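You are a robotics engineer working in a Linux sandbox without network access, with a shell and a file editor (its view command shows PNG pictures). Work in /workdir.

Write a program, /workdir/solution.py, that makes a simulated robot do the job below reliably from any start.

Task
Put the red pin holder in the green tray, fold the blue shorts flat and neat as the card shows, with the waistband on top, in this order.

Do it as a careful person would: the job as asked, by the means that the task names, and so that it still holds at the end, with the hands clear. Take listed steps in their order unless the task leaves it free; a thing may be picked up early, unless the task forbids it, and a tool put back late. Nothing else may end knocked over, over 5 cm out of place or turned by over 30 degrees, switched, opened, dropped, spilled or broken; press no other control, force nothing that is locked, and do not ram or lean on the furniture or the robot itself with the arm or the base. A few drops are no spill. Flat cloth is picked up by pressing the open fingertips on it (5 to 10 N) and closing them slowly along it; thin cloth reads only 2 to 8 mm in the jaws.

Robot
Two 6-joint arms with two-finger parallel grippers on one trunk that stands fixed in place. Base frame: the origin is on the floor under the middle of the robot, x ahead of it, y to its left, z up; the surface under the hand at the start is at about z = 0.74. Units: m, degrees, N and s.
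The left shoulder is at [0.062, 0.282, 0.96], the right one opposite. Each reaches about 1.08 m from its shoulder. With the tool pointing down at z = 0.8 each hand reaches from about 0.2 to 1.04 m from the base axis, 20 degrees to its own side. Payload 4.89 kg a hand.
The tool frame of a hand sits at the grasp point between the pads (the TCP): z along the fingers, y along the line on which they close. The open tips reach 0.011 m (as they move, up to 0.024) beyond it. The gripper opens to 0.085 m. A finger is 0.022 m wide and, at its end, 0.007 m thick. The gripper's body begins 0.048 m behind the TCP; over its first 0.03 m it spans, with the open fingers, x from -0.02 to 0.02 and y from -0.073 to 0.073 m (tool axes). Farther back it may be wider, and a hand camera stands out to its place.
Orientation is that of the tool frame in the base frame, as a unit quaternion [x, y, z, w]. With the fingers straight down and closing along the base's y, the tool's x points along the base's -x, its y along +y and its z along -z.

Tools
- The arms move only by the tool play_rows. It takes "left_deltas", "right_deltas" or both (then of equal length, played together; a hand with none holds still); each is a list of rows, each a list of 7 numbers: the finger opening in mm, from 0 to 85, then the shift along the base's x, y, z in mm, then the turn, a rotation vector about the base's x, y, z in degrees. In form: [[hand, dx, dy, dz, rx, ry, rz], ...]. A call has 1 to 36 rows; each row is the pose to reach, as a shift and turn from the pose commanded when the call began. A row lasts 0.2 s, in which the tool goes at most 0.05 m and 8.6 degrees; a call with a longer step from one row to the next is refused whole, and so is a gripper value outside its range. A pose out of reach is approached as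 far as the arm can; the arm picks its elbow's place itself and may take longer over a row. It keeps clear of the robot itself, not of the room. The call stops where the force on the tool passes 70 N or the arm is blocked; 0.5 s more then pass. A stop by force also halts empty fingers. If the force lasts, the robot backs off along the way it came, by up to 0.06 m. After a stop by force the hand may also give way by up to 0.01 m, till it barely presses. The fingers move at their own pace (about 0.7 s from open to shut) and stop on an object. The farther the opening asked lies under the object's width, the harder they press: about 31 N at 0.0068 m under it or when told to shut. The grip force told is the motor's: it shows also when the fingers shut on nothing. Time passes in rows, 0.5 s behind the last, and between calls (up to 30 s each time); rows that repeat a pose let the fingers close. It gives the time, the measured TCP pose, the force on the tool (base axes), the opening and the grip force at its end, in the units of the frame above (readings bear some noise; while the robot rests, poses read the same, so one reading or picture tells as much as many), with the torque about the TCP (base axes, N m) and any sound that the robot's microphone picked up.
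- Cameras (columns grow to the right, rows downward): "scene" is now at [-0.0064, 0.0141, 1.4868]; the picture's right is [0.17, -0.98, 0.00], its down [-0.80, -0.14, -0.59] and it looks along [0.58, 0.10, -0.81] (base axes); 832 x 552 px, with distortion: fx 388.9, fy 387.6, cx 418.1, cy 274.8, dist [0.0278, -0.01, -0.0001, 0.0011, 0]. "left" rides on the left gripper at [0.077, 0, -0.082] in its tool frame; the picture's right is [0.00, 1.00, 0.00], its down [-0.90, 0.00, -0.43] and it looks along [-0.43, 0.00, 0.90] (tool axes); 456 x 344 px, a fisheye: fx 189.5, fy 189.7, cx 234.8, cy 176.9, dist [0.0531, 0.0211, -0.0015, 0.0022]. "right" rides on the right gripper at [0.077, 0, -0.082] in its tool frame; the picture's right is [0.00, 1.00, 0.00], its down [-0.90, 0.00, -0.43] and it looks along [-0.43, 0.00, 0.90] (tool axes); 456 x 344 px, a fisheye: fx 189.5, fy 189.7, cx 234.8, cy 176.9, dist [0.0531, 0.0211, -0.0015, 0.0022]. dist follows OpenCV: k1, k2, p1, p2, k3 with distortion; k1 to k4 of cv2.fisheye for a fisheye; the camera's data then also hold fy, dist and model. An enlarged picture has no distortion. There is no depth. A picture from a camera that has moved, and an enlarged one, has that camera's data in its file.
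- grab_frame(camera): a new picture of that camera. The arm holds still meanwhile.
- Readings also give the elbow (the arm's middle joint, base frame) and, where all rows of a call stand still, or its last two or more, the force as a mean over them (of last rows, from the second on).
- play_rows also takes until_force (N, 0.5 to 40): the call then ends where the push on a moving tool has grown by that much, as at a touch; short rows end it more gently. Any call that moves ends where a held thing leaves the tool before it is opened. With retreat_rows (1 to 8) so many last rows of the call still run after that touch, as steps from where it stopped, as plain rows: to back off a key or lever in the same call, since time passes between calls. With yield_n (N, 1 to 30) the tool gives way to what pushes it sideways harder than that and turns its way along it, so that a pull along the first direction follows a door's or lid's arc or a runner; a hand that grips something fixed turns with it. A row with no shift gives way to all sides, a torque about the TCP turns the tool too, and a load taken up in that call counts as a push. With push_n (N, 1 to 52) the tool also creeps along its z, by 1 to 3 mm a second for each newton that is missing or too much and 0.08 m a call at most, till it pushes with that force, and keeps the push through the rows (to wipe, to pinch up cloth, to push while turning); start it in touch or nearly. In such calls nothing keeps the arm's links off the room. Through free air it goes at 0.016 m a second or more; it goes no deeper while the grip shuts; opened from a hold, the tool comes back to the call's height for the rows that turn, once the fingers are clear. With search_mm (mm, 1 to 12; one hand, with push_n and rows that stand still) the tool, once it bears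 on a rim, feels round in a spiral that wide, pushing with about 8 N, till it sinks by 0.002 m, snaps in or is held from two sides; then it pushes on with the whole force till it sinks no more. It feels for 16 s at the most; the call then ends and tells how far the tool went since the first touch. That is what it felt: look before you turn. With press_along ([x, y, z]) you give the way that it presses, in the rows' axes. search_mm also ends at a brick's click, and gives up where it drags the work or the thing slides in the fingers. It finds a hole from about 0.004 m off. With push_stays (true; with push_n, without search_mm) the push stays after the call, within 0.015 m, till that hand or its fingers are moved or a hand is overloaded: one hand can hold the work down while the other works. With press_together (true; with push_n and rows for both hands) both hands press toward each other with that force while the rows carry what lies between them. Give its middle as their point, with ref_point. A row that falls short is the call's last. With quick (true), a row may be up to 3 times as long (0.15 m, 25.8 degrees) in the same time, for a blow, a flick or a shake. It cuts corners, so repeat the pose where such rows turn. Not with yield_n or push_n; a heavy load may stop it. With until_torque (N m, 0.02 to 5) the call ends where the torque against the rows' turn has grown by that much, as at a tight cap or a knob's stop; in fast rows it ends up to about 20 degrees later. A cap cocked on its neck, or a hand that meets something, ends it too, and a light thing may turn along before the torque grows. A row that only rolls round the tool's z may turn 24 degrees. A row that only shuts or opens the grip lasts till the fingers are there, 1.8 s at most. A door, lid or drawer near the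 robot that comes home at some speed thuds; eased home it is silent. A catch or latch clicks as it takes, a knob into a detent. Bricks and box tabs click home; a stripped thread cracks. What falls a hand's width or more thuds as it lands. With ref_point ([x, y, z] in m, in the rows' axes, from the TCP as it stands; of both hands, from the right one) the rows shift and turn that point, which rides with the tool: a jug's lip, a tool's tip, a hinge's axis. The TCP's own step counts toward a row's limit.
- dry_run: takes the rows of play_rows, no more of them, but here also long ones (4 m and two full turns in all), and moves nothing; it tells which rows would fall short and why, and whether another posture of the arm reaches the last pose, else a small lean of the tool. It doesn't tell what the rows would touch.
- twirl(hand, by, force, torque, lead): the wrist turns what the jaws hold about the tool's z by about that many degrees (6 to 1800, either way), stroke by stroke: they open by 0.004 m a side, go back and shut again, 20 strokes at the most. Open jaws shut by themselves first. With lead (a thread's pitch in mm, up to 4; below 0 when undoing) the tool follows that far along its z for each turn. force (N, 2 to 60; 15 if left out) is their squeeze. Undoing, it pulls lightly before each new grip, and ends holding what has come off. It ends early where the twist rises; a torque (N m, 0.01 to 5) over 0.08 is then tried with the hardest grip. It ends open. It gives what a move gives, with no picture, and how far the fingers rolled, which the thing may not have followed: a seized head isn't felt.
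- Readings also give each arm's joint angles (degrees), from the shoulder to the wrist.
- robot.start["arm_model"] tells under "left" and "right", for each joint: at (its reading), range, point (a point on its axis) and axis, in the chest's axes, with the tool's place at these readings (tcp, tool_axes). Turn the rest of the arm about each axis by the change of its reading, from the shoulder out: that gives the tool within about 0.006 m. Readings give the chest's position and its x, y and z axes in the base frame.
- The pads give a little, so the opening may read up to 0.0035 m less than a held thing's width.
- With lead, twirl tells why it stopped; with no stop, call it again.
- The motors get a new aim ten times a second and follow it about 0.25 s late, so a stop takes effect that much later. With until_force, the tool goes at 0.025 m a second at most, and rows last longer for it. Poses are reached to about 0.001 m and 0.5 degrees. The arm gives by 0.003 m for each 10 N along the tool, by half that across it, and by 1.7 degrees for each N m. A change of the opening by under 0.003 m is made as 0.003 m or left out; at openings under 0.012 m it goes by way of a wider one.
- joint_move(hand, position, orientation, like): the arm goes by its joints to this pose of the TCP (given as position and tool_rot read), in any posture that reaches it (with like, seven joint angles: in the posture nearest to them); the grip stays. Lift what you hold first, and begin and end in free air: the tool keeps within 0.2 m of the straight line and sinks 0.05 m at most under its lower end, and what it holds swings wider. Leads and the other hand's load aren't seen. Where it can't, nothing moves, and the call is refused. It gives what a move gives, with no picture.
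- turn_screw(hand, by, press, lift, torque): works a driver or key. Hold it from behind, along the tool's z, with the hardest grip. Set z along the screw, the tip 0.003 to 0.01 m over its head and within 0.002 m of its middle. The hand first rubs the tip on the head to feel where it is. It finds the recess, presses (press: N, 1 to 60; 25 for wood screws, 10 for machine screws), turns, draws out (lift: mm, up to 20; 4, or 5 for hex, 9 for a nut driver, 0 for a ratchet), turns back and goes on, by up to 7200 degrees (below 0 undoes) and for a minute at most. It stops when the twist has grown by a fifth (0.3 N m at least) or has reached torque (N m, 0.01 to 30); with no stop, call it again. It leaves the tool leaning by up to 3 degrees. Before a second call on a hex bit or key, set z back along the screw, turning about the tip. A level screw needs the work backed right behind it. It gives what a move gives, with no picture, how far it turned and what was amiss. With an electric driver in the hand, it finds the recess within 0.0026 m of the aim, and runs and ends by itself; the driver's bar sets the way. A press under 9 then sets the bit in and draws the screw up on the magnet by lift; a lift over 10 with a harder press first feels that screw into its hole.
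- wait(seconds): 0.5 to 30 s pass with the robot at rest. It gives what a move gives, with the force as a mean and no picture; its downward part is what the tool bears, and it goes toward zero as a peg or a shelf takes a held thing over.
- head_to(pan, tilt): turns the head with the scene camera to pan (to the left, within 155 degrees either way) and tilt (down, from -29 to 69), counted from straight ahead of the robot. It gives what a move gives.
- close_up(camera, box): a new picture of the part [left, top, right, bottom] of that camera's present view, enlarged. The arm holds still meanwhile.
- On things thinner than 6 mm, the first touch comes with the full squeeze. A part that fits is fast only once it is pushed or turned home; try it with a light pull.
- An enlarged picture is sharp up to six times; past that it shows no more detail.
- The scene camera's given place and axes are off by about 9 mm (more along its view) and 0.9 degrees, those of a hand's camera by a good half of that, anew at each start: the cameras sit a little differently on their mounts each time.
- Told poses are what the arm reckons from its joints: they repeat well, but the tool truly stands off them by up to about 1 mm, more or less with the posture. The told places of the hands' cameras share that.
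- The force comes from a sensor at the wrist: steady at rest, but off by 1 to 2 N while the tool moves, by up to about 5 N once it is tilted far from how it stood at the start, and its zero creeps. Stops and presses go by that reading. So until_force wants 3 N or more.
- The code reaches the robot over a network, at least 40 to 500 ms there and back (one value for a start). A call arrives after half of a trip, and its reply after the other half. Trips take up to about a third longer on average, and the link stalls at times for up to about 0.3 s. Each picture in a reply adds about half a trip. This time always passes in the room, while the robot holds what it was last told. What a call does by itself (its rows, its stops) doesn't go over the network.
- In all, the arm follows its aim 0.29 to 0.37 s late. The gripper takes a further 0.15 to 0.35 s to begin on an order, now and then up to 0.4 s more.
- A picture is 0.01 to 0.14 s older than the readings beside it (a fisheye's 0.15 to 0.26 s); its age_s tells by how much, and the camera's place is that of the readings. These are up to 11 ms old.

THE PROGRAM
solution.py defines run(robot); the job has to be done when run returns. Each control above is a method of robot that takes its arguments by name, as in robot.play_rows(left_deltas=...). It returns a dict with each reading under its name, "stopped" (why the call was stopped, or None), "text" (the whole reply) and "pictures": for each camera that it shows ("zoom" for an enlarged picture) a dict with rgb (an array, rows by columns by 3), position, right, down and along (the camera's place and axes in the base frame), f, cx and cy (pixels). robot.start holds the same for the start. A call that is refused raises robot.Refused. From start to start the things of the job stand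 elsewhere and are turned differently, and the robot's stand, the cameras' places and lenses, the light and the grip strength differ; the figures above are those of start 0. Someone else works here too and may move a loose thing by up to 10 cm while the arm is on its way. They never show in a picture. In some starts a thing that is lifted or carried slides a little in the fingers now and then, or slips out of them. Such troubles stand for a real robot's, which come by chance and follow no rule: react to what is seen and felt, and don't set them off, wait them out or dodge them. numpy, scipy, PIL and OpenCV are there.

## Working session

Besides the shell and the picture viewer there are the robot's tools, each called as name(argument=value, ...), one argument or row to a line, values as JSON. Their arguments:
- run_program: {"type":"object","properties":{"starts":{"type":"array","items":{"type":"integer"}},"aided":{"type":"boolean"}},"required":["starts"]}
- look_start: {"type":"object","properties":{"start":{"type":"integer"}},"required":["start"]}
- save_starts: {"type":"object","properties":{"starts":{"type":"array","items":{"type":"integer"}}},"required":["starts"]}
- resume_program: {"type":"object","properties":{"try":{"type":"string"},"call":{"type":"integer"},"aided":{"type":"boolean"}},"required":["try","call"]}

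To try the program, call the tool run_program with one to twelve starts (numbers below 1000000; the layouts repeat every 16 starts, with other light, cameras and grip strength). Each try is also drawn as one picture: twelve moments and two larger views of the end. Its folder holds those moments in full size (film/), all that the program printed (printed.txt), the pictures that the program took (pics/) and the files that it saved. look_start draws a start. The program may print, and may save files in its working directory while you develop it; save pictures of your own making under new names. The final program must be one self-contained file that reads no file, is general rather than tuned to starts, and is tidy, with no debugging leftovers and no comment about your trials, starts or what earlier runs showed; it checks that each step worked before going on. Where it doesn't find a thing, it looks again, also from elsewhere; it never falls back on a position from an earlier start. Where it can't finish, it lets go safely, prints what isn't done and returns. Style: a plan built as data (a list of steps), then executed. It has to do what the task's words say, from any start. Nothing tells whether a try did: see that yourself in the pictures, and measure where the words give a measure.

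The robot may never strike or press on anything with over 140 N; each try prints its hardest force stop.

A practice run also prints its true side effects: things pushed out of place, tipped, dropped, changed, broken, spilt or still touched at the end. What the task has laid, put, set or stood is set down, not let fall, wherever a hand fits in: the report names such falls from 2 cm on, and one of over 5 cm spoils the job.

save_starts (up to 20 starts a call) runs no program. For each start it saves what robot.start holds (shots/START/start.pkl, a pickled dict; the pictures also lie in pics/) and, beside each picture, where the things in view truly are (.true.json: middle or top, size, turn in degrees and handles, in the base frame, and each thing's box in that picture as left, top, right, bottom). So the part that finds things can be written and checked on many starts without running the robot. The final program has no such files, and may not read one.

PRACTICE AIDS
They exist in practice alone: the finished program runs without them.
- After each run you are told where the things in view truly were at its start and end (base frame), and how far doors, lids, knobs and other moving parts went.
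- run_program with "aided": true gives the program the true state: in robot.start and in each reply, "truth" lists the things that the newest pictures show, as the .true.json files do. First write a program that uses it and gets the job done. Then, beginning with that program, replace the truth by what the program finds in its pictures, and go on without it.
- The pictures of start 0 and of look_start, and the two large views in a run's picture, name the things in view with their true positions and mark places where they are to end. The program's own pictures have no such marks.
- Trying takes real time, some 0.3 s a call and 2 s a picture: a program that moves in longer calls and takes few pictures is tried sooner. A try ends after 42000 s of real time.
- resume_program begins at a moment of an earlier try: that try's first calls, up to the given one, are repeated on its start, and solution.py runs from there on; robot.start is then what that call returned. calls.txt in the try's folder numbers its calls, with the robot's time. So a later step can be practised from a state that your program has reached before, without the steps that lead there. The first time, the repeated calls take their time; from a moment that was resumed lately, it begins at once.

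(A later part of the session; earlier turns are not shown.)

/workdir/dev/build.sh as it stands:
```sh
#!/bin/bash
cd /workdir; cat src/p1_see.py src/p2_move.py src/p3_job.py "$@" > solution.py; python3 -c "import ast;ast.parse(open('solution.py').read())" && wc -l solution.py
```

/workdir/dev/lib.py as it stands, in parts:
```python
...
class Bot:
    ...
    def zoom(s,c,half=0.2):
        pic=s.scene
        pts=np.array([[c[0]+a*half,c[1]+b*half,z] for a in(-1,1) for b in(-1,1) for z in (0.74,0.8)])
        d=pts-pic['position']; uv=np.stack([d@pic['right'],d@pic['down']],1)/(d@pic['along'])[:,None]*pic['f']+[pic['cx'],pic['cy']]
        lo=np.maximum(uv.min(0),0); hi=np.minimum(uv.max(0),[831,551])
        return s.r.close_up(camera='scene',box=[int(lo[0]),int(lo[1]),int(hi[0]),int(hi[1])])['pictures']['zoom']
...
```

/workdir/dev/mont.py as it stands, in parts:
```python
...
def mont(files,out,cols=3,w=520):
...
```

```bash
cd /workdir && ls runs/017_start329 runs/017_start329/pics runs/017_start361/pics | head -120; cat runs/017_start329/printed.txt | head -30; cat dev/v7.py; cat dev/log.py
```

```text
runs/017_start329:
calls.txt
film
film.png
log.txt
pics
printed.txt
solution.py
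steps.jsonl

runs/017_start329/pics:
000_left.json
000_left.png
000_right.json
000_right.png
000_scene.json
000_scene.png
003_scene.json
003_scene.png
004_left.json
004_left.png
005_right.json
005_right.png
007_left.json
007_left.png
008_right.json
008_right.png
012_right.json
012_right.png
013_scene.json
013_scene.png
022_scene.json
022_scene.png
023_left.json
023_left.png
024_right.json
024_right.png
027_right.json
027_right.png
028_scene.json
028_scene.png
041_scene.json
041_scene.png
042_left.json
042_left.png
043_right.json
043_right.png
048_scene.json
048_scene.png
049_left.json
049_left.png
050_right.json
050_right.png
055_scene.json
055_scene.png
056_left.json
056_left.png
057_right.json
057_right.png
062_scene.json
062_scene.png
063_left.json
063_left.png
064_right.json
064_right.png
067_zoom.json
067_zoom.png

runs/017_start361/pics:
000_left.json
000_left.png
000_right.json
000_right.png
000_scene.json
000_scene.png
003_scene.json
003_scene.png
004_left.json
004_left.png
005_right.json
005_right.png
007_left.json
007_left.png
008_right.json
008_right.png
012_right.json
012_right.png
013_scene.json
013_scene.png
027_scene.json
027_scene.png
028_left.json
028_left.png
029_right.json
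029_right.png
034_scene.json
034_scene.png
035_left.json
035_left.png
036_right.json
036_right.png
041_scene.json
041_scene.png
042_left.json
042_left.png
043_right.json
043_right.png
045_left.json
045_left.png
046_right.json
046_right.png
053_left.json
053_left.png
054_right.json
054_right.png
058_zoom.json
058_zoom.png
put the pin holder in the tray: the fingers missed the pin holder
put the pin holder in the tray: the pin holder slipped out of the fingers
Not done (the pin holder is not to be seen): put the pin holder in the tray; bring the shorts within reach
real 291 s
_move = Arms.move
_DROPPED = []
def _move2(self, paths, speed=0.22, **o):
    job = _JOB[0]; names = _stack() + [sys._getframe(1).f_code.co_name]
    if speed == 0.16 and not _DROPPED:
        (hand, (up, goal)), = paths.items(); f = job.spread.frame; k = (START // 16) % 6
        t = job.tray.outline; rims = (t + np.roll(t, 1, 0)) / 2
        spot = [f.point(0.2, 0.0), f.point(0.15, -0.215), f.point(0.345, 0.0), f.point(0.345, -0.13),
                min(rims, key=lambda r: r[1]), f.point(0.02, 0.05)][k]
        last = k == 4 and np.linalg.norm(goal.position[:2] - job.tray.middle) < 0.08
        if k != 4 or last:
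            _DROPPED.append(1); at = shifted(up, spot - job.pin_holder)
            _move(self, {hand: [up, at]}, speed)
            self.play({hand: [shifted(at, gap=62)] * 4}); LOG('    DROP', k, spot.round(3))
            self.play(self.rows_through({hand: [shifted(at, up=0.04, gap=62), shifted(at, up=0.04, gap=38)]}, 0.1))
            return
    return _move(self, paths, speed, **o)
Arms.move = _move2
del PLAN[3:]


# ======== dev logging
import os, re, sys, time as _time, json
_m = re.search(r'start(\d+)', os.getcwd()); START = int(_m.group(1)) if _m else 0
_T0 = _time.time()
def LOG(*a):
    with open('log.txt', 'a') as f: print(*a, file=f)
_JOB = []
_init = Job.__init__
def _init2(self, robot):
    _init(self, robot); _JOB.append(self)
Job.__init__ = _init2
_TRUTH = {}
def _note(reply):
    for t in reply.get('truth', []):
        if t['name'] == 'blue shorts': _TRUTH['shorts'] = t
        elif 'centre' in t: _TRUTH[t['name']] = t
def _stack():
    f, names = sys._getframe(2), []
    while f:
        n = f.f_code.co_name
        if not n.startswith(('_', '<')) and n not in ('run', 'carry_out', 'main', 'play'): names.append(n)
        f = f.f_back
    return names[::-1]
def _zoom(job, c, half=0.17):
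    pic = job.robot.start['pictures']['scene']
    pts = np.array([[c[0]+a*half, c[1]+b*half, z] for a in (-1, 1) for b in (-1, 1) for z in (0.74, 0.8)])
    d = pts-pic['position']; uv = np.stack([d@pic['right'], d@pic['down']], 1)/(d@pic['along'])[:, None]*pic['f']+[pic['cx'], pic['cy']]
    lo = np.maximum(uv.min(0), 0); hi = np.minimum(uv.max(0), [831, 551])
    _note(job.robot.close_up(camera='scene', box=[int(lo[0]), int(lo[1]), int(hi[0]), int(hi[1])]))
_play = Arms.play
ZOOM_AFTER = ()
def _play2(self, rows, **options):
    out = _play(self, rows, **options); r = self.reading; _note(r); names = _stack()
    extra = [l for l in r['text'].split('\n') if not l.startswith(('time_s', 'left_', 'right_', 'chest', 'head pan', 'left joints', 'right joints'))]
    LOG('%s t=%.1f real %.0f' % ('>'.join(names), r['time_s'], _time.time()-_T0), *['| %s %s F%s g%.1f/%.0f' % (h[0], r[h+'_position'], r[h+'_ft_force'], r[h+'_finger_gap']*1000, r[h+'_grip_force']) for h in rows], extra or '')
    t = _TRUTH.get('shorts')
    if t and t != _TRUTH.get('last'):
        _TRUTH['last'] = t; LOG('    T', t['own_corners'], 'neck', t['neck'], 'top', t['top_z'])
    if any(n in names for n in ZOOM_AFTER) and _JOB[0].shorts is not None:
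        _zoom(_JOB[0], np.mean([self.pose(h).position[:2] for h in HANDS], 0), 0.2)
    return out
Arms.play = _play2
_look = Job.look
def _look2(self, *cameras):
    views = []
    for camera in cameras:
        reply = self.robot.grab_frame(camera=camera); _note(reply)
        views.append(View(camera, reply['pictures'][camera], self.errors[camera], camera in HANDS and self.arms.gap(camera) > 75))
    return views
Job.look = _look2
_drift = drift
def drift(*a):
    s = _drift(*a); LOG('    drift', s.round(3)); return s
_best = best_leg_way
def best_leg_way(s):
    c = _best(s); LOG('    leg fold', c and '(%d, %s %s%s)' % (c.side, c.waist_hand[0], c.waist_leans, c.hem_leans)); return c
_measure = Job.measure_shorts
def _measure2(self, near, angle, thickness):
    s = _measure(self, near, angle, thickness)
    LOG('    seen: middle', s.middle.round(3), 'angle %.1f width %.3f length %.3f area %.4f' % (s.frame.angle, s.width, s.length, s.area))
    return s
Job.measure_shorts = _measure2
_carry_out = carry_out
def carry_out(step, job):
    LOG('==', step.name)
    try: _carry_out(step, job)
    finally:
        t = _TRUTH.get('shorts')
        rec = dict(step=step.name, truth=t, time=job.arms.reading['time_s'], real=_time.time()-_T0)
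        if job.shorts is not None:
            s = job.shorts
            rec.update(outline=s.outline.round(4).tolist(), origin=s.frame.origin.tolist(), angle=float(s.frame.angle), width=s.width, length=s.length, open_side=job.open_side, errors={k: v.tolist() for k, v in job.errors.items()})
            LOG('    state: hem', job.spread.frame.origin.round(3), '%.1f' % job.spread.frame.angle, 'edge', job.table_edge, 'pin', job.pin_holder, 'true', _TRUTH.get('red pin holder', {}).get('centre'), 'tray', job.tray and job.tray.middle, 'true', _TRUTH.get('green tray', {}).get('centre'))
        with open('steps.jsonl', 'a') as f: print(json.dumps(rec), file=f)
_run = run
def run(robot):
    _note(robot.start); _run(robot)
    if _JOB[0].shorts is not None: _zoom(_JOB[0], _JOB[0].shorts.middle, 0.14)
    print('real %.0f s' % (_time.time()-_T0))
```

```bash
cd /workdir && cat dev/mont.py; cat runs/017_start329/log.txt | cut -c1-220 | head -70; cat runs/017_start329/pics/027_right.json | head -40; ls shots | head -30
```

```text
import sys,glob,cv2,numpy as np
def mont(files,out,cols=3,w=520):
    ims=[]
    for f in files:
        im=cv2.imread(f) if isinstance(f,str) else f
        h=int(w*0.72); s=min(w/im.shape[1],h/im.shape[0])
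        im=cv2.resize(im,None,fx=s,fy=s,interpolation=cv2.INTER_AREA)
        c=np.zeros((h,w,3),np.uint8); c[:im.shape[0],:im.shape[1]]=im[:h,:w]
        if isinstance(f,str): cv2.putText(c,f.split('/')[-1][:-4],(4,16),0,.55,(0,255,255),2)
        ims.append(c)
    while len(ims)%cols: ims.append(np.zeros_like(ims[0]))
    cv2.imwrite(out,np.vstack([np.hstack(ims[i:i+cols]) for i in range(0,len(ims),cols)]))
if __name__=='__main__':
    d=sorted(glob.glob('/workdir/runs/%s*'%sys.argv[1]))[-1]
    fs=[f for f in sorted(glob.glob(d+'/pics/*.png')) if not f.split('/')[-1].startswith('000')]
    if len(sys.argv)>2: fs=eval('fs[%s]'%sys.argv[2])
    cols=int(sys.argv[3]) if len(sys.argv)>3 else 3
    print(d,len(fs)); mont(fs,'/workdir/v/a.png',cols,1440//cols)
== look over the table
survey>look_wide>move t=1.3 real 4 | l [0.6948, 0.2537, 1.0602] F[-0.2, 0.2, -0.3] g85.1/0 | r [0.6336, -0.3977, 1.0599] F[0.6, 0.2, -0.1] g85.1/0 
    T [[0.547, 0.192, 0.748], [0.518, -0.287, 0.748], [0.886, -0.217, 0.748], [0.904, 0.074, 0.751]] neck [0.896, -0.07, 0.742] top 0.759
survey>look_wide>travel>move t=3.1 real 9 | l [0.7299, 0.1807, 1.0608] F[-0.8, 0.1, 0.5] g85.1/0 | r [0.7292, -0.2988, 1.0616] F[0.1, 0.1, -0.1] g85.1/0 
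survey>look_down_on>travel>move t=8.0 real 25 | l [0.7087, 0.0244, 0.9305] F[0.0, 0.2, 0.3] g85.1/0 | r [0.7088, -0.1358, 0.9303] F[0.4, 0.0, -0.1] g85.1/0 
    state: hem [ 0.531 -0.047] -3.5 edge 0.4475 pin [ 0.80816744 -0.38271798] true [0.812, -0.385, 0.758] tray [0.61985296 0.30191183] true [0.618, 0.301, 0.752]
== put the pin holder in the tray
move_pin_holder>pick_pin_holder>travel>move t=14.5 real 48 | l [0.4196, 0.6398, 1.0515] F[-0.1, -0.7, 0.0] g85.1/0 | r [0.8039, -0.3833, 0.8559] F[0.6, 0.1, 0.1] g85.1/0 
move_pin_holder>pick_pin_holder>move t=17.6 real 61 | r [0.8049, -0.3833, 0.811] F[0.7, -0.1, 0.3] g74.4/0 
move_pin_holder>pick_pin_holder>feel_down t=20.5 real 68 | r [0.8054, -0.384, 0.7659] F[0.3, 0.1, 0.4] g74.4/0 
move_pin_holder>pick_pin_holder>move t=22.2 real 73 | r [0.8054, -0.384, 0.7658] F[0.7, 0.3, 0.1] g38.1/0 
let_go t=24.7 real 79 | l [0.4199, 0.6397, 1.0514] F[0.0, -0.5, 0.0] g85.1/0 | r [0.8049, -0.3839, 0.83] F[0.6, -0.2, -0.2] g57.9/0 
find_pin_holder_again>look_wide>move t=26.9 real 86 | l [0.4201, 0.6397, 1.0595] F[0.1, -0.3, 0.0] g85.1/0 | r [0.8053, -0.3844, 1.0605] F[0.5, 0.1, -0.3] g57.9/0 
find_pin_holder_again>look_wide>travel>move t=31.1 real 99 | l [0.7155, 0.2421, 1.0608] F[-0.2, -0.5, -0.3] g85.1/0 | r [0.7157, -0.3584, 1.0607] F[0.5, 0.0, -0.4] g85.1/0 
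move_pin_holder>pick_pin_holder>travel>move t=37.2 real 117 | l [0.4199, 0.6397, 1.0512] F[0.5, -0.4, -0.1] g85.1/0 | r [0.711, -0.3941, 0.8564] F[0.8, 0.0, 0.5] g85.1/0 
move_pin_holder>pick_pin_holder>move t=40.3 real 129 | r [0.7103, -0.3951, 0.8104] F[0.6, -0.2, 0.4] g73.9/0 
move_pin_holder>pick_pin_holder>feel_down t=43.0 real 135 | r [0.7107, -0.3946, 0.7657] F[0.6, 0.2, 0.5] g73.9/0 
move_pin_holder>pick_pin_holder>move t=44.7 real 140 | r [0.7107, -0.3947, 0.7659] F[0.4, 0.2, 0.8] g49.6/39 
move_pin_holder>move t=48.5 real 156 | r [0.8698, -0.0689, 0.8054] F[0.5, -0.7, -0.6] g49.6/39 
move_pin_holder t=50.2 real 170 | r [0.871, -0.0686, 0.8059] F[0.4, -0.5, 0.1] g62.4/0 
    T [[0.547, 0.192, 0.747], [0.518, -0.288, 0.747], [0.886, -0.218, 0.747], [0.904, 0.074, 0.751]] neck [0.896, -0.07, 0.742] top 0.759
    DROP 2 [ 0.875 -0.069]
move_pin_holder t=52.7 real 180 | r [0.8707, -0.0688, 0.8459] F[0.8, -0.3, -0.2] g38.4/0 
let_go t=54.4 real 183 | l [0.4204, 0.6389, 1.0514] F[0.2, -0.3, -0.4] g85.1/0 | r [0.8707, -0.0687, 0.8459] F[0.7, -0.4, -0.1] g58.4/0 
find_pin_holder_again>look_wide>move t=56.4 real 187 | l [0.4207, 0.6385, 1.0604] F[0.1, -0.4, -0.4] g85.1/0 | r [0.8707, -0.0688, 1.0593] F[0.8, -0.3, -0.2] g58.4/0 
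find_pin_holder_again>look_wide>travel>move t=60.6 real 201 | l [0.715, 0.2421, 1.0603] F[-0.4, -0.2, 0.0] g85.1/0 | r [0.7155, -0.3583, 1.0618] F[0.3, -0.3, -0.2] g85.1/0 
find_pin_holder_again>search>look_wide>move t=65.0 real 219 | l [0.715, 0.2421, 1.0603] F[-0.3, 0.0, 0.2] g85.1/0 | r [0.7156, -0.3585, 1.0599] F[0.6, 0.3, -0.3] g85.1/0 
find_pin_holder_again>search>look_wide>travel>move t=67.4 real 224 | l [0.5995, 0.2991, 1.0606] F[0.0, -0.5, 0.4] g85.1/0 | r [0.6013, -0.3004, 1.0613] F[0.2, -0.1, -0.3] g85.1/0 
find_pin_holder_again>search>look_wide>move t=72.6 real 241 | l [0.5997, 0.2993, 1.0595] F[0.0, -0.7, 0.3] g85.1/0 | r [0.6, -0.2997, 1.0602] F[0.6, 0.1, -0.6] g85.1/0 
find_pin_holder_again>search>look_wide>travel>move t=75.4 real 246 | l [0.7497, 0.4505, 1.0614] F[0.2, -0.3, 0.0] g85.1/0 | r [0.7492, -0.4502, 1.0611] F[0.1, 0.4, -0.6] g85.1/0 
find_pin_holder_again>search>look_wide>move t=80.9 real 263 | l [0.7495, 0.4505, 1.0605] F[-0.1, 0.4, 0.1] g85.1/0 | r [0.7491, -0.4499, 1.06] F[0.4, 0.2, -0.2] g85.1/0 
find_pin_holder_again>search>look_wide>travel>move t=83.5 real 271 | l [0.5003, 0.5497, 1.0602] F[0.6, 0.2, -0.1] g85.1/0 | r [0.5007, -0.5502, 1.0601] F[0.5, 0.2, -0.1] g85.1/0 
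    state: hem [ 0.531 -0.047] -3.5 edge 0.4475 pin [ 0.7151289  -0.39479484] true [0.914, -0.108, 0.765] tray [0.6196301  0.30230394] true [0.618, 0.301, 0.752]
let_go t=86.5 real 284 | l [0.5005, 0.5497, 1.0602] F[0.4, -0.5, -0.4] g85.1/0 | r [0.5009, -0.5501, 1.0602] F[0.4, 0.3, -0.1] g85.1/0 
 t=88.0 real 288 | l [0.4193, 0.6405, 1.0512] F[0.2, -0.5, -0.2] g85.1/0 | r [0.4197, -0.6396, 1.051] F[0.3, 0.1, 0.1] g85.1/0 
{"position": [0.6191, -0.3937, 0.9207], "right": [-0.0011, 1.0, -0.0026], "down": [0.798, 0.0024, 0.6026], "along": [0.6026, -0.0013, -0.798], "f": 189.5, "cx": 234.8, "cy": 176.9, "fy": 189.7, "dist": [0.0531, 0.0211, -0.0015, 0.0022], "model": "fisheye", "age_s": 0.216}0
1
10
11
12
13
14
15
2
3
4
5
6
7
8
9
```

View /workdir/runs/017_start329/film.png

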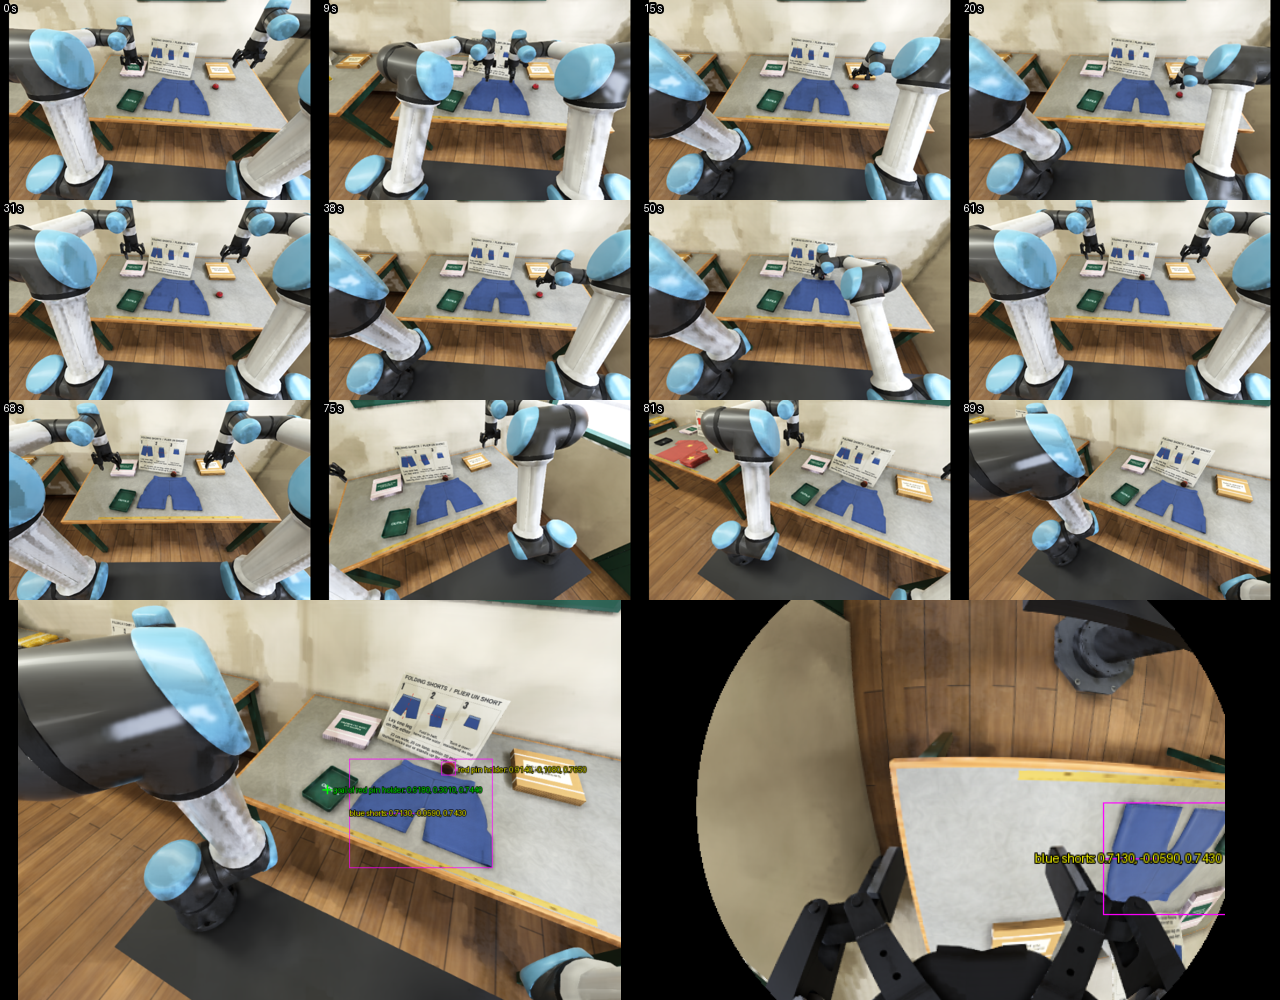

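```bash
cd /workdir && python3 - <<'E'
import sys; sys.path.insert(0,'dev')
from mont import mont
import cv2
fs=['runs/017_start329/pics/067_zoom.png','runs/017_start329/pics/042_left.png','runs/017_start329/pics/043_right.png','runs/017_start329/pics/027_right.png','runs/017_start361/pics/053_left.png','runs/017_start361/pics/045_left.png']
mont(fs,'v/a.png',3,480)
E
cat shots/9/pics/*scene.true.json 2>/dev/null | head -60 || ls shots/9
```

```text
{"time_s": 0.0, "things": [{"name": "red pin holder", "centre": [0.812, -0.385, 0.758], "size": [0.05, 0.05, 0.036], "yaw": -174.0, "tilt": 0, "foot_top_z": [0.74, 0.776], "box": [566, 218, 588, 240]}, {"name": "green tray", "top": [0.618, 0.301, 0.744], "size": [0.13, 0.19], "yaw": -104.0}, {"name": "blue shorts", "centre": [0.713, -0.059, 0.743], "corners": [[0.547, 0.192, 0.748], [0.518, -0.287, 0.748], [0.886, -0.217, 0.748], [0.904, 0.074, 0.751]], "top_z": 0.759, "own_corners": [[0.547, 0.192, 0.748], [0.518, -0.287, 0.748], [0.886, -0.217, 0.748], [0.904, 0.074, 0.751]], "lies_open": 1.0, "neck": [0.896, -0.07, 0.742], "box": [335, 205, 562, 329]}, {"name": "green tray", "centre": [0.618, 0.301, 0.752], "size": [0.14, 0.2, 0.025], "yaw": -104.0, "tilt": 0, "foot_top_z": [0.74, 0.765], "box": [240, 248, 336, 331]}]}
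```

View /workdir/v/a.png

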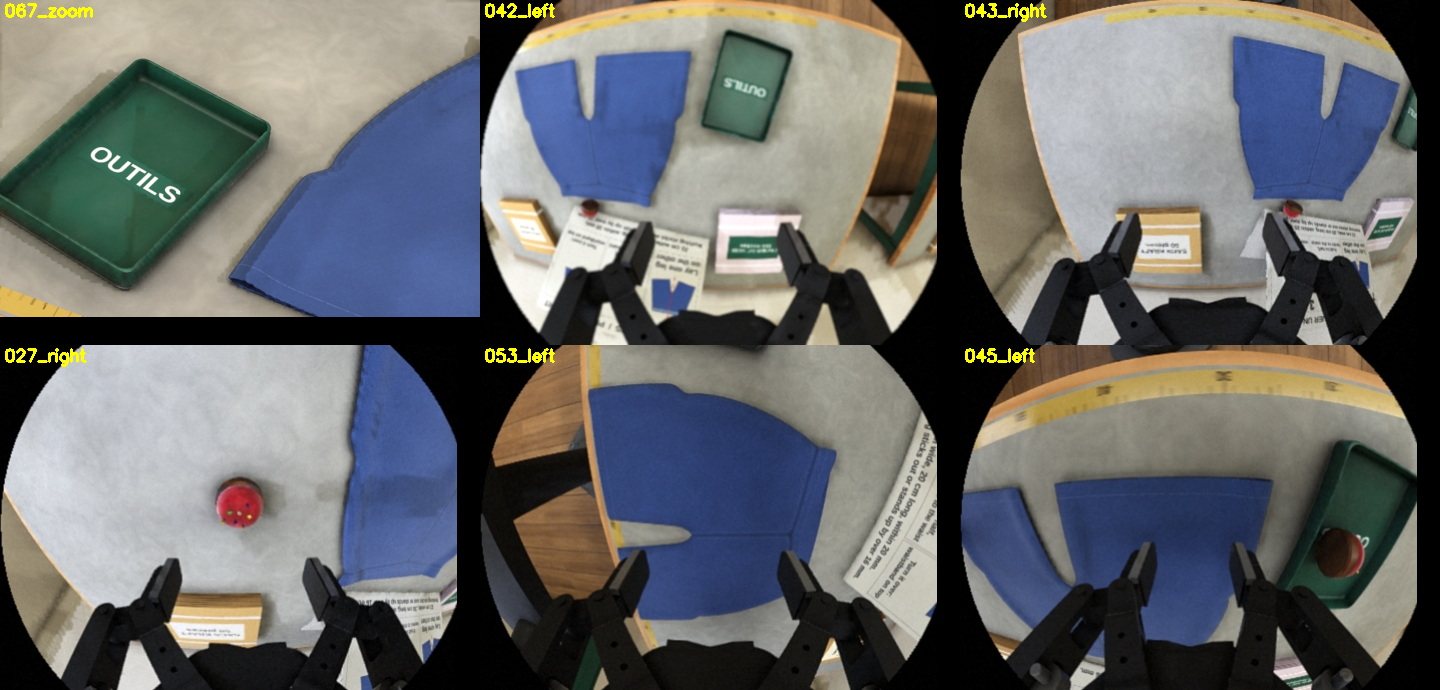

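```bash
cd /workdir && dev/build.sh dev/log.py
```

```text
1144 solution.py
```

run_program(
  starts=[400,401,402,404,406,408,409,411,412,413,403,407],
  aided=true,
)

```text
start 400: the program ran to its end; ended at 159 s after 70 calls; force stops 0; side effects: none; picture: runs/018_start400/film.png
truly, at the start (base frame, m): red pin holder middle [0.605, -0.266, 0.758], turned -45.0 degrees; green tray top [0.486, 0.463, 0.744], turned -79.0 degrees; blue shorts middle [0.547, 0.08, 0.743], its own corners (two of the hem, then the upper outer ends) [[0.366, 0.32, 0.748], [0.365, -0.16, 0.748], [0.729, -0.068, 0.748], [0.729, 0.224, 0.752]], the middle of its top edge [0.73, 0.08, 0.742], 100% lying open; green tray middle [0.486, 0.463, 0.752], turned -79.0 degrees; folding card middle [0.881, 0.085, 0.873], turned -89.0 degrees; tissue paper pack middle [0.935, 0.51, 0.752], turned -92.0 degrees
truly, at the end (base frame, m): red pin holder middle [0.489, 0.463, 0.762], turned -45.0 degrees; green tray top [0.486, 0.463, 0.744], turned -79.0 degrees; blue shorts middle [0.459, -0.021, 0.749], its own corners (two of the hem, then the upper outer ends) [[0.556, -0.129, 0.747], [0.571, -0.119, 0.756], [0.562, -0.046, 0.748], [0.554, -0.044, 0.763]], the middle of its top edge [0.536, 0.093, 0.757], 31% lying open; green tray middle [0.486, 0.463, 0.752], turned -79.0 degrees
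put the pin holder in the tray: the fingers missed the pin holder
Done: the folded shorts are 0.226 m wide and 0.194 m long.
real 2320 s

start 401: the program ran to its end; ended at 142 s after 57 calls; force stops 0; side effects: none; picture: runs/018_start401/film.png
truly, at the start (base frame, m): red pin holder middle [0.81, -0.385, 0.758], turned 114.0 degrees; green tray top [0.689, 0.296, 0.744], turned -57.0 degrees; blue shorts middle [0.584, -0.073, 0.743], its own corners (two of the hem, then the upper outer ends) [[0.414, 0.175, 0.748], [0.392, -0.304, 0.748], [0.759, -0.229, 0.748], [0.773, 0.063, 0.752]], the middle of its top edge [0.767, -0.082, 0.742], 100% lying open; green tray middle [0.689, 0.296, 0.752], turned -57.0 degrees; folding card middle [0.936, -0.073, 0.873], turned -84.0 degrees
truly, at the end (base frame, m): red pin holder middle [0.694, 0.292, 0.762], turned 113.0 degrees; green tray top [0.689, 0.296, 0.744], turned -57.0 degrees; blue shorts middle [0.508, 0.03, 0.749], its own corners (two of the hem, then the upper outer ends) [[0.629, 0.124, 0.747], [0.605, 0.133, 0.744], [0.605, 0.044, 0.765], [0.614, 0.048, 0.749]], the middle of its top edge [0.573, -0.092, 0.751], 31% lying open
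Done: the folded shorts are 0.225 m wide and 0.197 m long.
real 2469 s

start 402: the program ran to its end; ended at 165 s after 74 calls; force stops 0; side effects: none; picture: runs/018_start402/film.png
truly, at the start (base frame, m): red pin holder middle [0.71, -0.298, 0.758], turned 135.0 degrees; green tray top [0.666, 0.484, 0.744], turned -55.0 degrees; blue shorts middle [0.678, 0.059, 0.743], its own corners (two of the hem, then the upper outer ends) [[0.492, 0.295, 0.748], [0.502, -0.185, 0.748], [0.864, -0.085, 0.748], [0.857, 0.207, 0.752]], the middle of its top edge [0.861, 0.063, 0.742], 100% lying open; green tray middle [0.666, 0.484, 0.752], turned -55.0 degrees
truly, at the end (base frame, m): red pin holder middle [0.668, 0.485, 0.762], turned 135.0 degrees; green tray top [0.666, 0.484, 0.744], turned -55.0 degrees; blue shorts middle [0.507, -0.045, 0.749], its own corners (two of the hem, then the upper outer ends) [[0.594, -0.161, 0.747], [0.618, -0.149, 0.753], [0.605, -0.071, 0.748], [0.598, -0.072, 0.763]], the middle of its top edge [0.585, 0.062, 0.755], 31% lying open; green tray middle [0.666, 0.484, 0.752], turned -55.0 degrees
Done: the folded shorts are 0.230 m wide and 0.195 m long.
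real 2479 s

start 404: the program ran to its end; ended at 176 s after 75 calls; force stops 0; side effects: none; picture: runs/018_start404/film.png
truly, at the start (base frame, m): red pin holder middle [0.735, -0.261, 0.758], turned -48.0 degrees; green tray top [0.76, 0.371, 0.744], turned -115.0 degrees; blue shorts middle [0.701, 0.002, 0.743], its own corners (two of the hem, then the upper outer ends) [[0.578, 0.276, 0.748], [0.471, -0.192, 0.748], [0.846, -0.182, 0.748], [0.911, 0.103, 0.751]], the middle of its top edge [0.88, -0.038, 0.742], 100% lying open; green tray middle [0.76, 0.371, 0.752], turned -115.0 degrees
truly, at the end (base frame, m): red pin holder middle [0.765, 0.371, 0.762], turned -50.0 degrees; green tray top [0.76, 0.371, 0.744], turned -115.0 degrees; blue shorts middle [0.57, -0.063, 0.749], its own corners (two of the hem, then the upper outer ends) [[0.652, -0.167, 0.741], [0.673, -0.174, 0.752], [0.669, -0.1, 0.748], [0.658, -0.1, 0.762]], the middle of its top edge [0.659, 0.036, 0.756], 30% lying open
put the pin holder in the tray: the fingers met something on the way down to the pin holder
Done: the folded shorts are 0.219 m wide and 0.199 m long.
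real 2419 s

start 406: the program ran to its end; ended at 151 s after 68 calls; force stops 0; side effects: none; picture: runs/018_start406/film.png
truly, at the start (base frame, m): red pin holder middle [0.709, -0.415, 0.758], turned 62.0 degrees; green tray top [0.629, 0.328, 0.744], turned -98.0 degrees; blue shorts middle [0.548, -0.04, 0.743], its own corners (two of the hem, then the upper outer ends) [[0.342, 0.179, 0.748], [0.394, -0.298, 0.748], [0.746, -0.167, 0.748], [0.713, 0.123, 0.752]], the middle of its top edge [0.73, -0.02, 0.742], 100% lying open; green tray middle [0.629, 0.328, 0.752], turned -98.0 degrees; folding card middle [0.917, -0.087, 0.873], turned -81.0 degrees; paper bag pack middle [0.935, -0.46, 0.755], turned -88.0 degrees; tissue paper pack middle [0.935, 0.36, 0.752], turned -92.0 degrees
truly, at the end (base frame, m): red pin holder middle [0.634, 0.325, 0.762], turned 61.0 degrees; green tray top [0.629, 0.328, 0.744], turned -98.0 degrees; blue shorts middle [0.456, 0.056, 0.749], its own corners (two of the hem, then the upper outer ends) [[0.553, 0.163, 0.753], [0.526, 0.18, 0.749], [0.546, 0.097, 0.764], [0.553, 0.098, 0.747]], the middle of its top edge [0.551, -0.036, 0.757], 31% lying open
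Done: the folded shorts are 0.225 m wide and 0.196 m long.
real 2495 s

start 408: the program ran to its end; ended at 129 s after 57 calls; force stops 0; side effects: none; picture: runs/018_start408/film.png
truly, at the start (base frame, m): red pin holder middle [0.69, -0.43, 0.758], turned -101.0 degrees; green tray top [0.524, 0.309, 0.744], turned -98.0 degrees; blue shorts middle [0.589, -0.093, 0.743], its own corners (two of the hem, then the upper outer ends) [[0.425, 0.159, 0.748], [0.392, -0.32, 0.748], [0.761, -0.253, 0.748], [0.781, 0.038, 0.752]], the middle of its top edge [0.772, -0.106, 0.742], 100% lying open; green tray middle [0.524, 0.309, 0.752], turned -98.0 degrees; paper bag pack middle [0.935, -0.51, 0.755], turned -88.0 degrees
truly, at the end (base frame, m): red pin holder middle [0.529, 0.311, 0.762], turned -100.0 degrees; green tray top [0.524, 0.309, 0.744], turned -98.0 degrees; blue shorts middle [0.51, 0.015, 0.749], its own corners (two of the hem, then the upper outer ends) [[0.629, 0.11, 0.755], [0.617, 0.109, 0.741], [0.606, 0.034, 0.764], [0.612, 0.028, 0.749]], the middle of its top edge [0.574, -0.105, 0.756], 30% lying open
Done: the folded shorts are 0.227 m wide and 0.191 m long.
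real 2306 s

start 409: the program ran to its end; ended at 135 s after 63 calls; force stops 0; side effects: none; picture: runs/018_start409/film.png
truly, at the start (base frame, m): red pin holder middle [0.812, -0.385, 0.758], turned -174.0 degrees; green tray top [0.618, 0.301, 0.744], turned -104.0 degrees; blue shorts middle [0.713, -0.059, 0.743], its own corners (two of the hem, then the upper outer ends) [[0.547, 0.192, 0.748], [0.518, -0.287, 0.748], [0.886, -0.217, 0.748], [0.904, 0.074, 0.751]], the middle of its top edge [0.896, -0.07, 0.742], 100% lying open; green tray middle [0.618, 0.301, 0.752], turned -104.0 degrees
truly, at the end (base frame, m): red pin holder middle [0.62, 0.3, 0.762], turned -174.0 degrees; green tray top [0.618, 0.301, 0.744], turned -104.0 degrees; blue shorts middle [0.556, 0.034, 0.749], its own corners (two of the hem, then the upper outer ends) [[0.665, 0.153, 0.745], [0.634, 0.15, 0.741], [0.643, 0.067, 0.765], [0.658, 0.066, 0.75]], the middle of its top edge [0.637, -0.076, 0.749], 31% lying open
Done: the folded shorts are 0.229 m wide and 0.197 m long.
real 2207 s

start 411: the program ran to its end; ended at 157 s after 74 calls; force stops 0; side effects: none; picture: runs/018_start411/film.png
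truly, at the start (base frame, m): red pin holder middle [0.74, -0.312, 0.758], turned -28.0 degrees; green tray top [0.663, 0.395, 0.744], turned -53.0 degrees; blue shorts middle [0.638, 0.025, 0.743], its own corners (two of the hem, then the upper outer ends) [[0.432, 0.244, 0.748], [0.483, -0.233, 0.748], [0.835, -0.103, 0.748], [0.804, 0.188, 0.752]], the middle of its top edge [0.82, 0.044, 0.742], 100% lying open; green tray middle [0.663, 0.395, 0.752], turned -53.0 degrees; tissue paper pack middle [0.985, 0.41, 0.752], turned -92.0 degrees; folding card middle [0.97, 0.047, 0.873], turned -88.0 degrees
truly, at the end (base frame, m): red pin holder middle [0.665, 0.393, 0.762], turned -27.0 degrees; green tray top [0.663, 0.395, 0.744], turned -53.0 degrees; blue shorts middle [0.508, -0.094, 0.749], its own corners (two of the hem, then the upper outer ends) [[0.594, -0.216, 0.744], [0.615, -0.204, 0.754], [0.608, -0.119, 0.748], [0.598, -0.12, 0.763]], the middle of its top edge [0.586, 0.019, 0.754], 31% lying open
Done: the folded shorts are 0.233 m wide and 0.191 m long.
real 2438 s

start 412: the program ran to its end; ended at 165 s after 74 calls; force stops 0; side effects: none; picture: runs/018_start412/film.png
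truly, at the start (base frame, m): red pin holder middle [0.829, -0.295, 0.758], turned 56.0 degrees; green tray top [0.641, 0.367, 0.744], turned -72.0 degrees; blue shorts middle [0.695, -0.057, 0.743], its own corners (two of the hem, then the upper outer ends) [[0.551, 0.207, 0.748], [0.481, -0.268, 0.748], [0.854, -0.23, 0.748], [0.896, 0.059, 0.752]], the middle of its top edge [0.876, -0.084, 0.742], 100% lying open; green tray middle [0.641, 0.367, 0.752], turned -72.0 degrees
truly, at the end (base frame, m): red pin holder middle [0.645, 0.368, 0.762], turned 56.0 degrees; green tray top [0.641, 0.367, 0.744], turned -72.0 degrees; blue shorts middle [0.579, 0.078, 0.749], its own corners (two of the hem, then the upper outer ends) [[0.677, 0.194, 0.751], [0.654, 0.199, 0.743], [0.67, 0.114, 0.765], [0.678, 0.116, 0.75]], the middle of its top edge [0.67, -0.027, 0.754], 31% lying open
Done: the folded shorts are 0.226 m wide and 0.196 m long.
real 2523 s

start 413: the program ran to its end; ended at 145 s after 63 calls; force stops 0; side effects: none; picture: runs/018_start413/film.png
truly, at the start (base frame, m): red pin holder middle [0.583, -0.306, 0.758], turned 96.0 degrees; green tray top [0.617, 0.427, 0.744], turned -70.0 degrees; blue shorts middle [0.703, 0.031, 0.743], its own corners (two of the hem, then the upper outer ends) [[0.505, 0.257, 0.748], [0.54, -0.222, 0.748], [0.896, -0.103, 0.748], [0.874, 0.188, 0.752]], the middle of its top edge [0.886, 0.044, 0.742], 100% lying open; green tray middle [0.617, 0.427, 0.752], turned -70.0 degrees
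truly, at the end (base frame, m): red pin holder middle [0.62, 0.427, 0.762], turned 97.0 degrees; green tray top [0.617, 0.427, 0.744], turned -70.0 degrees; blue shorts middle [0.578, -0.09, 0.749], its own corners (two of the hem, then the upper outer ends) [[0.652, -0.215, 0.745], [0.668, -0.213, 0.756], [0.674, -0.13, 0.748], [0.662, -0.132, 0.762]], the middle of its top edge [0.673, 0.003, 0.756], 31% lying open; green tray middle [0.617, 0.427, 0.752], turned -70.0 degrees
Done: the folded shorts are 0.225 m wide and 0.194 m long.
real 2432 s

start 403: the program ran to its end; ended at 186 s after 74 calls; force stops 0; side effects: none; picture: runs/018_start403/film.png
truly, at the start (base frame, m): red pin holder middle [0.834, -0.552, 0.758], turned -67.0 degrees; green tray top [0.759, 0.307, 0.744], turned -115.0 degrees; blue shorts middle [0.737, -0.089, 0.743], its own corners (two of the hem, then the upper outer ends) [[0.569, 0.16, 0.748], [0.543, -0.318, 0.748], [0.91, -0.245, 0.753], [0.924, 0.045, 0.758]], the middle of its top edge [0.918, -0.099, 0.749], 100% lying open; green tray middle [0.759, 0.307, 0.752], turned -115.0 degrees
truly, at the end (base frame, m): red pin holder middle [0.761, 0.305, 0.762], turned -68.0 degrees; green tray top [0.759, 0.307, 0.744], turned -115.0 degrees; blue shorts middle [0.62, -0.17, 0.749], its own corners (two of the hem, then the upper outer ends) [[0.704, -0.289, 0.742], [0.716, -0.286, 0.757], [0.716, -0.203, 0.749], [0.707, -0.207, 0.762]], the middle of its top edge [0.71, -0.073, 0.757], 30% lying open
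Done: the folded shorts are 0.232 m wide and 0.194 m long.
real 2582 s

start 407: the program ran to its end; ended at 180 s after 89 calls; force stops 0; side effects: none; picture: runs/018_start407/film.png
truly, at the start (base frame, m): red pin holder middle [0.914, -0.33, 0.758], turned 86.0 degrees; green tray top [0.772, 0.423, 0.744], turned -61.0 degrees; blue shorts middle [0.736, -0.026, 0.743], its own corners (two of the hem, then the upper outer ends) [[0.564, 0.221, 0.748], [0.546, -0.259, 0.748], [0.913, -0.18, 0.748], [0.923, 0.112, 0.752]], the middle of its top edge [0.919, -0.033, 0.742], 100% lying open; green tray middle [0.772, 0.423, 0.752], turned -61.0 degrees
truly, at the end (base frame, m): red pin holder middle [0.775, 0.425, 0.762], turned 86.0 degrees; green tray top [0.772, 0.423, 0.744], turned -61.0 degrees; blue shorts middle [0.63, -0.128, 0.749], its own corners (two of the hem, then the upper outer ends) [[0.701, -0.247, 0.742], [0.715, -0.253, 0.75], [0.74, -0.161, 0.744], [0.73, -0.16, 0.76]], the middle of its top edge [0.729, -0.026, 0.753], 31% lying open
put the pin holder in the tray: the fingers met something on the way down to the pin holder
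Done: the folded shorts are 0.230 m wide and 0.202 m long.
real 2455 s
```

```bash
cd /workdir && python3 dev/res.py 018 lay,press; python3 dev/size.py 018; python3 dev/bite.py 018
```

```text
400    lay   side-1 ang -0.1 hem( +3, -2) waist( -3, -5) z h 2,15 w 4,19 top 24 seen 225x374 true None t87
400    press side-1 ang +9.6 hem(-16, +7) waist( -8, -3) z h16, 7 w 8,23 top 25 hem-waist  -8 seen 226x194 true None t152
401    lay   side+1 ang -3.2 hem( +7, -3) waist( -4, -7) z h 2,16 w 6,22 top 24 seen 227x374 true None t67
401    press side+1 ang-15.5 hem(-26, +2) waist( -8, -6) z h 7, 4 w 9,25 top 26 hem-waist -15 seen 225x197 true None t134
402    lay   side-1 ang -2.4 hem( +9, +6) waist( -5, -8) z h 2,12 w 4,20 top 24 seen 235x371 true None t94
402    press side-1 ang +7.0 hem(-25, +9) waist( -7, +0) z h13, 7 w 8,23 top 26 hem-waist  -6 seen 230x195 true None t158
403    lay   side-1 ang -2.1 hem( +0, +0) waist( -6, +2) z h 1,14 w 4,19 top 24 seen 235x370 true None t104
403    press side-1 ang +0.5 hem(-12, +3) waist( -9, +4) z h17, 2 w 9,22 top 26 hem-waist  -2 seen 232x194 true None t178
404    lay   side-1 ang +0.1 hem( +1, -8) waist( -4, -7) z h 2,13 w 4,19 top 24 seen 228x377 true None t100
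404    press side-1 ang +2.4 hem(-21, -8) waist(-11, -0) z h12, 1 w 8,22 top 25 hem-waist  -4 seen 219x199 true None t168
406    lay   side+1 ang +8.8 hem( +6, +6) waist( -4,-11) z h 2,14 w 6,27 top 29 seen 234x371 true None t78
406    press side+1 ang +0.0 hem(-27,+17) waist( -7, -1) z h13, 9 w 7,24 top 29 hem-waist -10 seen 225x196 true None t145
407    lay   side-1 ang -4.3 hem( -3,-11) waist( -9, -3) z h 2,13 w 4,21 top 25 seen 249x370 true None t108
407    press side-1 ang +2.4 hem(-14, -7) waist(-10, -1) z h10, 2 w 4,20 top 25 hem-waist -31 seen 230x202 true None t173
408    lay   side+1 ang -5.4 hem( +4, -6) waist( -6, -2) z h 2,17 w 6,23 top 23 seen 228x374 true None t62
408    press side+1 ang-14.4 hem(-11, -4) waist( -7, +4) z h15, 1 w 9,24 top 26 hem-waist  -6 seen 227x191 true None t124
409    lay   side+1 ang +0.6 hem( +6, -8) waist( -9, -8) z h 2,16 w 6,22 top 25 seen 233x377 true None t67
409    press side+1 ang -5.0 hem(-31, -6) waist(-15, -0) z h 5, 1 w10,25 top 27 hem-waist  -8 seen 229x197 true None t129
411    lay   side-1 ang -2.4 hem( +5, -1) waist( -8, -3) z h 2,16 w 4,21 top 23 seen 234x374 true None t87
411    press side-1 ang +7.3 hem(-22, +9) waist(-10, -0) z h14, 4 w 8,23 top 25 hem-waist -10 seen 233x191 true None t151
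412    lay   side+1 ang -0.4 hem( +7, -1) waist( -5, -7) z h 2,16 w 7,24 top 24 seen 228x375 true None t92
412    press side+1 ang -2.8 hem(-23, +4) waist( -8, -2) z h11, 3 w10,25 top 27 hem-waist -12 seen 226x196 true None t159
413    lay   side-1 ang -2.1 hem( +9, +1) waist( -9, -4) z h 2,13 w 4,20 top 23 seen 234x372 true None t72
413    press side-1 ang -1.7 hem(-16, +2) waist(-12, +2) z h16, 5 w 8,22 top 25 hem-waist  -5 seen 225x194 true None t138
400 square 227x195 minrect +0.2 227x195 spine -0.4 228x195 fold -1.3 229x196 waist +0.6 226x196 ang 9.6
401 square 226x199 minrect +0.6 225x198 spine +0.0 226x199 fold -0.9 228x199 waist +0.6 225x198 ang -15.5
402 square 231x197 minrect -1.2 230x194 spine -2.0 232x196 fold -0.6 231x195 waist -0.0 231x196 ang 7.0
403 square 233x194 minrect -0.9 232x192 spine -2.9 231x196 fold -1.4 231x192 waist -0.2 232x194 ang 0.5
404 square 220x200 minrect -1.0 219x198 spine -1.4 220x198 fold -2.2 222x199 waist +0.5 220x202 ang 2.4
406 square 225x198 minrect -1.3 224x199 spine -2.9 226x201 fold -1.3 224x199 waist +0.6 226x199 ang 0.0
407 square 231x203 minrect +0.6 231x202 spine -0.6 231x203 fold -0.4 231x203 waist -0.1 231x203 ang 2.4
408 square 228x192 minrect -0.7 227x192 spine -0.5 228x192 fold -1.2 228x192 waist -0.1 228x192 ang -14.4
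409 square 230x197 minrect -0.9 231x195 spine -0.9 231x195 fold -0.6 230x196 waist -0.4 230x196 ang -5.0
411 square 234x193 minrect -0.3 234x192 spine -2.7 236x197 fold -0.5 234x192 waist +0.3 235x193 ang 7.3
412 square 227x197 minrect +1.0 227x196 spine -1.3 227x199 fold -0.4 226x197 waist +1.1 228x196 ang -2.8
413 square 225x194 minrect -0.2 225x193 spine -2.1 226x196 fold -1.0 225x194 waist +0.4 225x195 ang -1.7
400(1,l(0,0)(0,0))       | hem down -18,+19, 8 pinch -16, +1,14 g3.0/27 carry -16, +1,21 end  -2 z15 | waist down +17,+16,11 pinch +13, +4,11 g7.2/18 carry +14, +3,17 end  -5 z19 
401(-1,r(0,0)(0,0))      | hem down -16,+17, 7 pinch -15, -0,10 g4.4/ 6 carry -16, +0,15 end  -3 z16 | waist down +19,+18, 7 pinch +14, +2, 7 g7.8/19 carry +13, +1,13 end  -7 z22 
402(1,l(0,0)(0,0))       | hem down -16,+18, 5 pinch -13, +0, 9 g3.6/35 carry -13, +1,16 end  +6 z12 | waist down +19,+14,11 pinch +15, +1,10 g4.4/34 carry +15, +1,18 end  -8 z20 
403(1,r(10,0)(0,0))      | hem down -15,+18, 6 pinch -13, +1,15 g3.5/18 carry -13, +1,22 end  -0 z14 | waist down +19,+15,12 pinch +15, +2,12 g6.3/ 4 carry +12, -0,16 end  +2 z19 
404(1,l(0,10)(0,0))      | hem down -16,+16, 6 pinch -14, +1,15 g3.2/30 carry -15, +0,19 end  -8 z13 | waist down +16,+15,10 pinch +13, +3,10 g7.9/ 7 carry +14, +2,20 end  -7 z19 
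406(-1,r(0,0)(0,0))      | hem down -13,+22, 8 pinch -17, +2,11 g3.2/41 carry -16, +3,17 end  +7 z14 | waist down +22,+14, 8 pinch +17, +1, 4 g5.6/ 4 carry +17, +1,13 end -11 z27 
407(1,r(30,10)(0,10))    | hem down -18,+17, 5 pinch -12, -0,14 g2.2/37 carry -11, +1,19 end -11 z13 | waist down +24,+16,11 pinch +19, +2,11 g4.1/38 carry +13, +2,12 end  -4 z21 
408(-1,r(0,0)(0,0))      | hem down -17,+16, 7 pinch -15, +0,14 g3.2/43 carry -15, +0,21 end  -6 z17 | waist down +19,+18, 7 pinch +16, +2, 6 g7.7/16 carry +15, +1,14 end  -1 z23 
409(-1,r(0,0)(0,0))      | hem down -17,+17, 5 pinch  -9, +3,13 g6.8/ 9 carry  -9, +1,20 end  -8 z16 | waist down +18,+16, 7 pinch +16, +1, 9 g6.8/37 carry +15, +1,16 end  -8 z22 
411(1,l(0,0)(0,0))       | hem down -18,+18, 6 pinch -15, +1,13 g3.6/24 carry -15, +1,20 end  -1 z16 | waist down +20,+14,11 pinch +16, +1,10 g5.0/24 carry +16, +1,18 end  -3 z21 
412(-1,r(0,10)(0,0))     | hem down -16,+18, 6 pinch -14, +1, 6 g4.1/30 carry -15, +1,12 end  -1 z16 | waist down +21,+18, 7 pinch +17, +2, 9 g7.5/20 carry +20, +2,20 end  -7 z24 
413(1,l(0,10)(0,0))      | hem down -17,+16, 6 pinch -12, +2,11 g3.6/36 carry -13, +1,18 end  +1 z13 | waist down +18,+14,11 pinch +14, +2,10 g4.8/22 carry +17, +2,22 end  -4 z20 
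```

View /workdir/v/a.png

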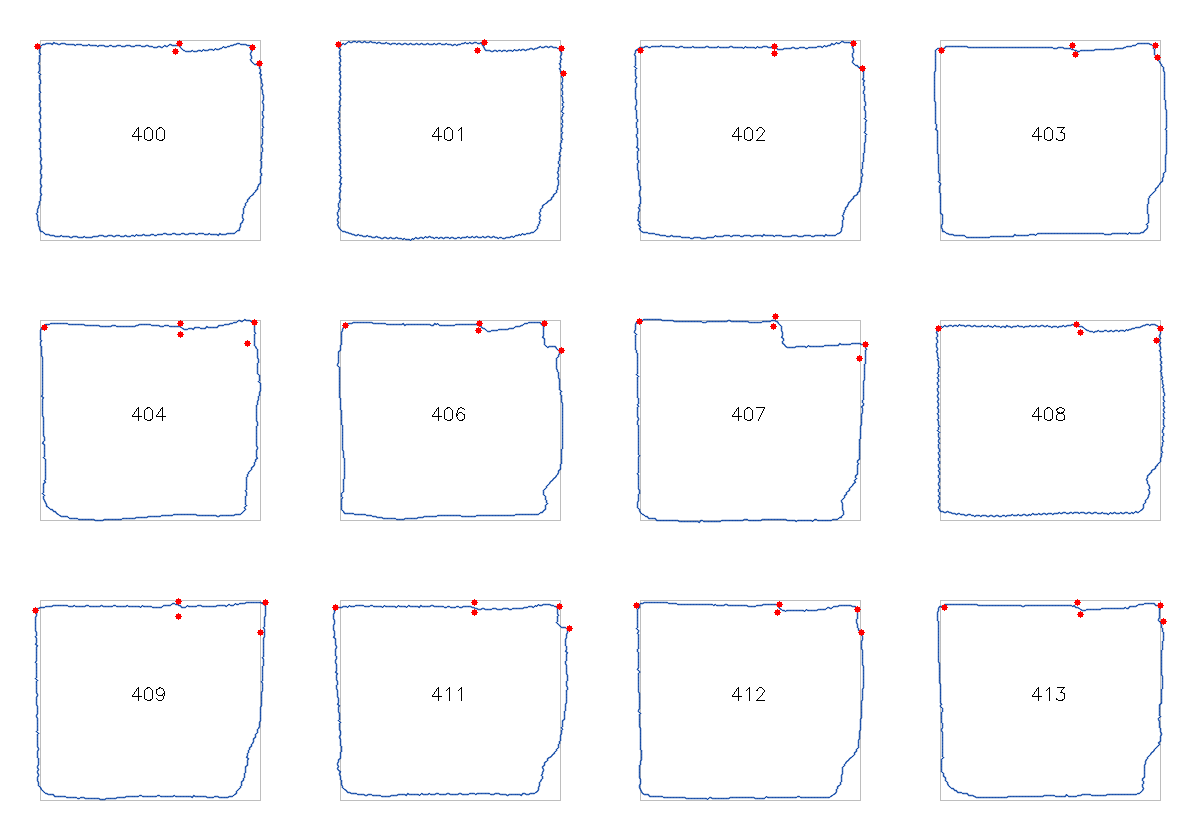

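```bash
cd /workdir && python3 - <<'E'
import sys,glob; sys.path.insert(0,'dev')
from mont import mont
fs=[sorted(glob.glob(d+'/pics/*zoom.png'))[-1] for d in sorted(glob.glob('runs/018_*'))]
mont(fs,'v/a.png',4,400)
E
ls v | head -30
```

```text
a.png
m0.png
m1.png
m2.png
m3.png
```

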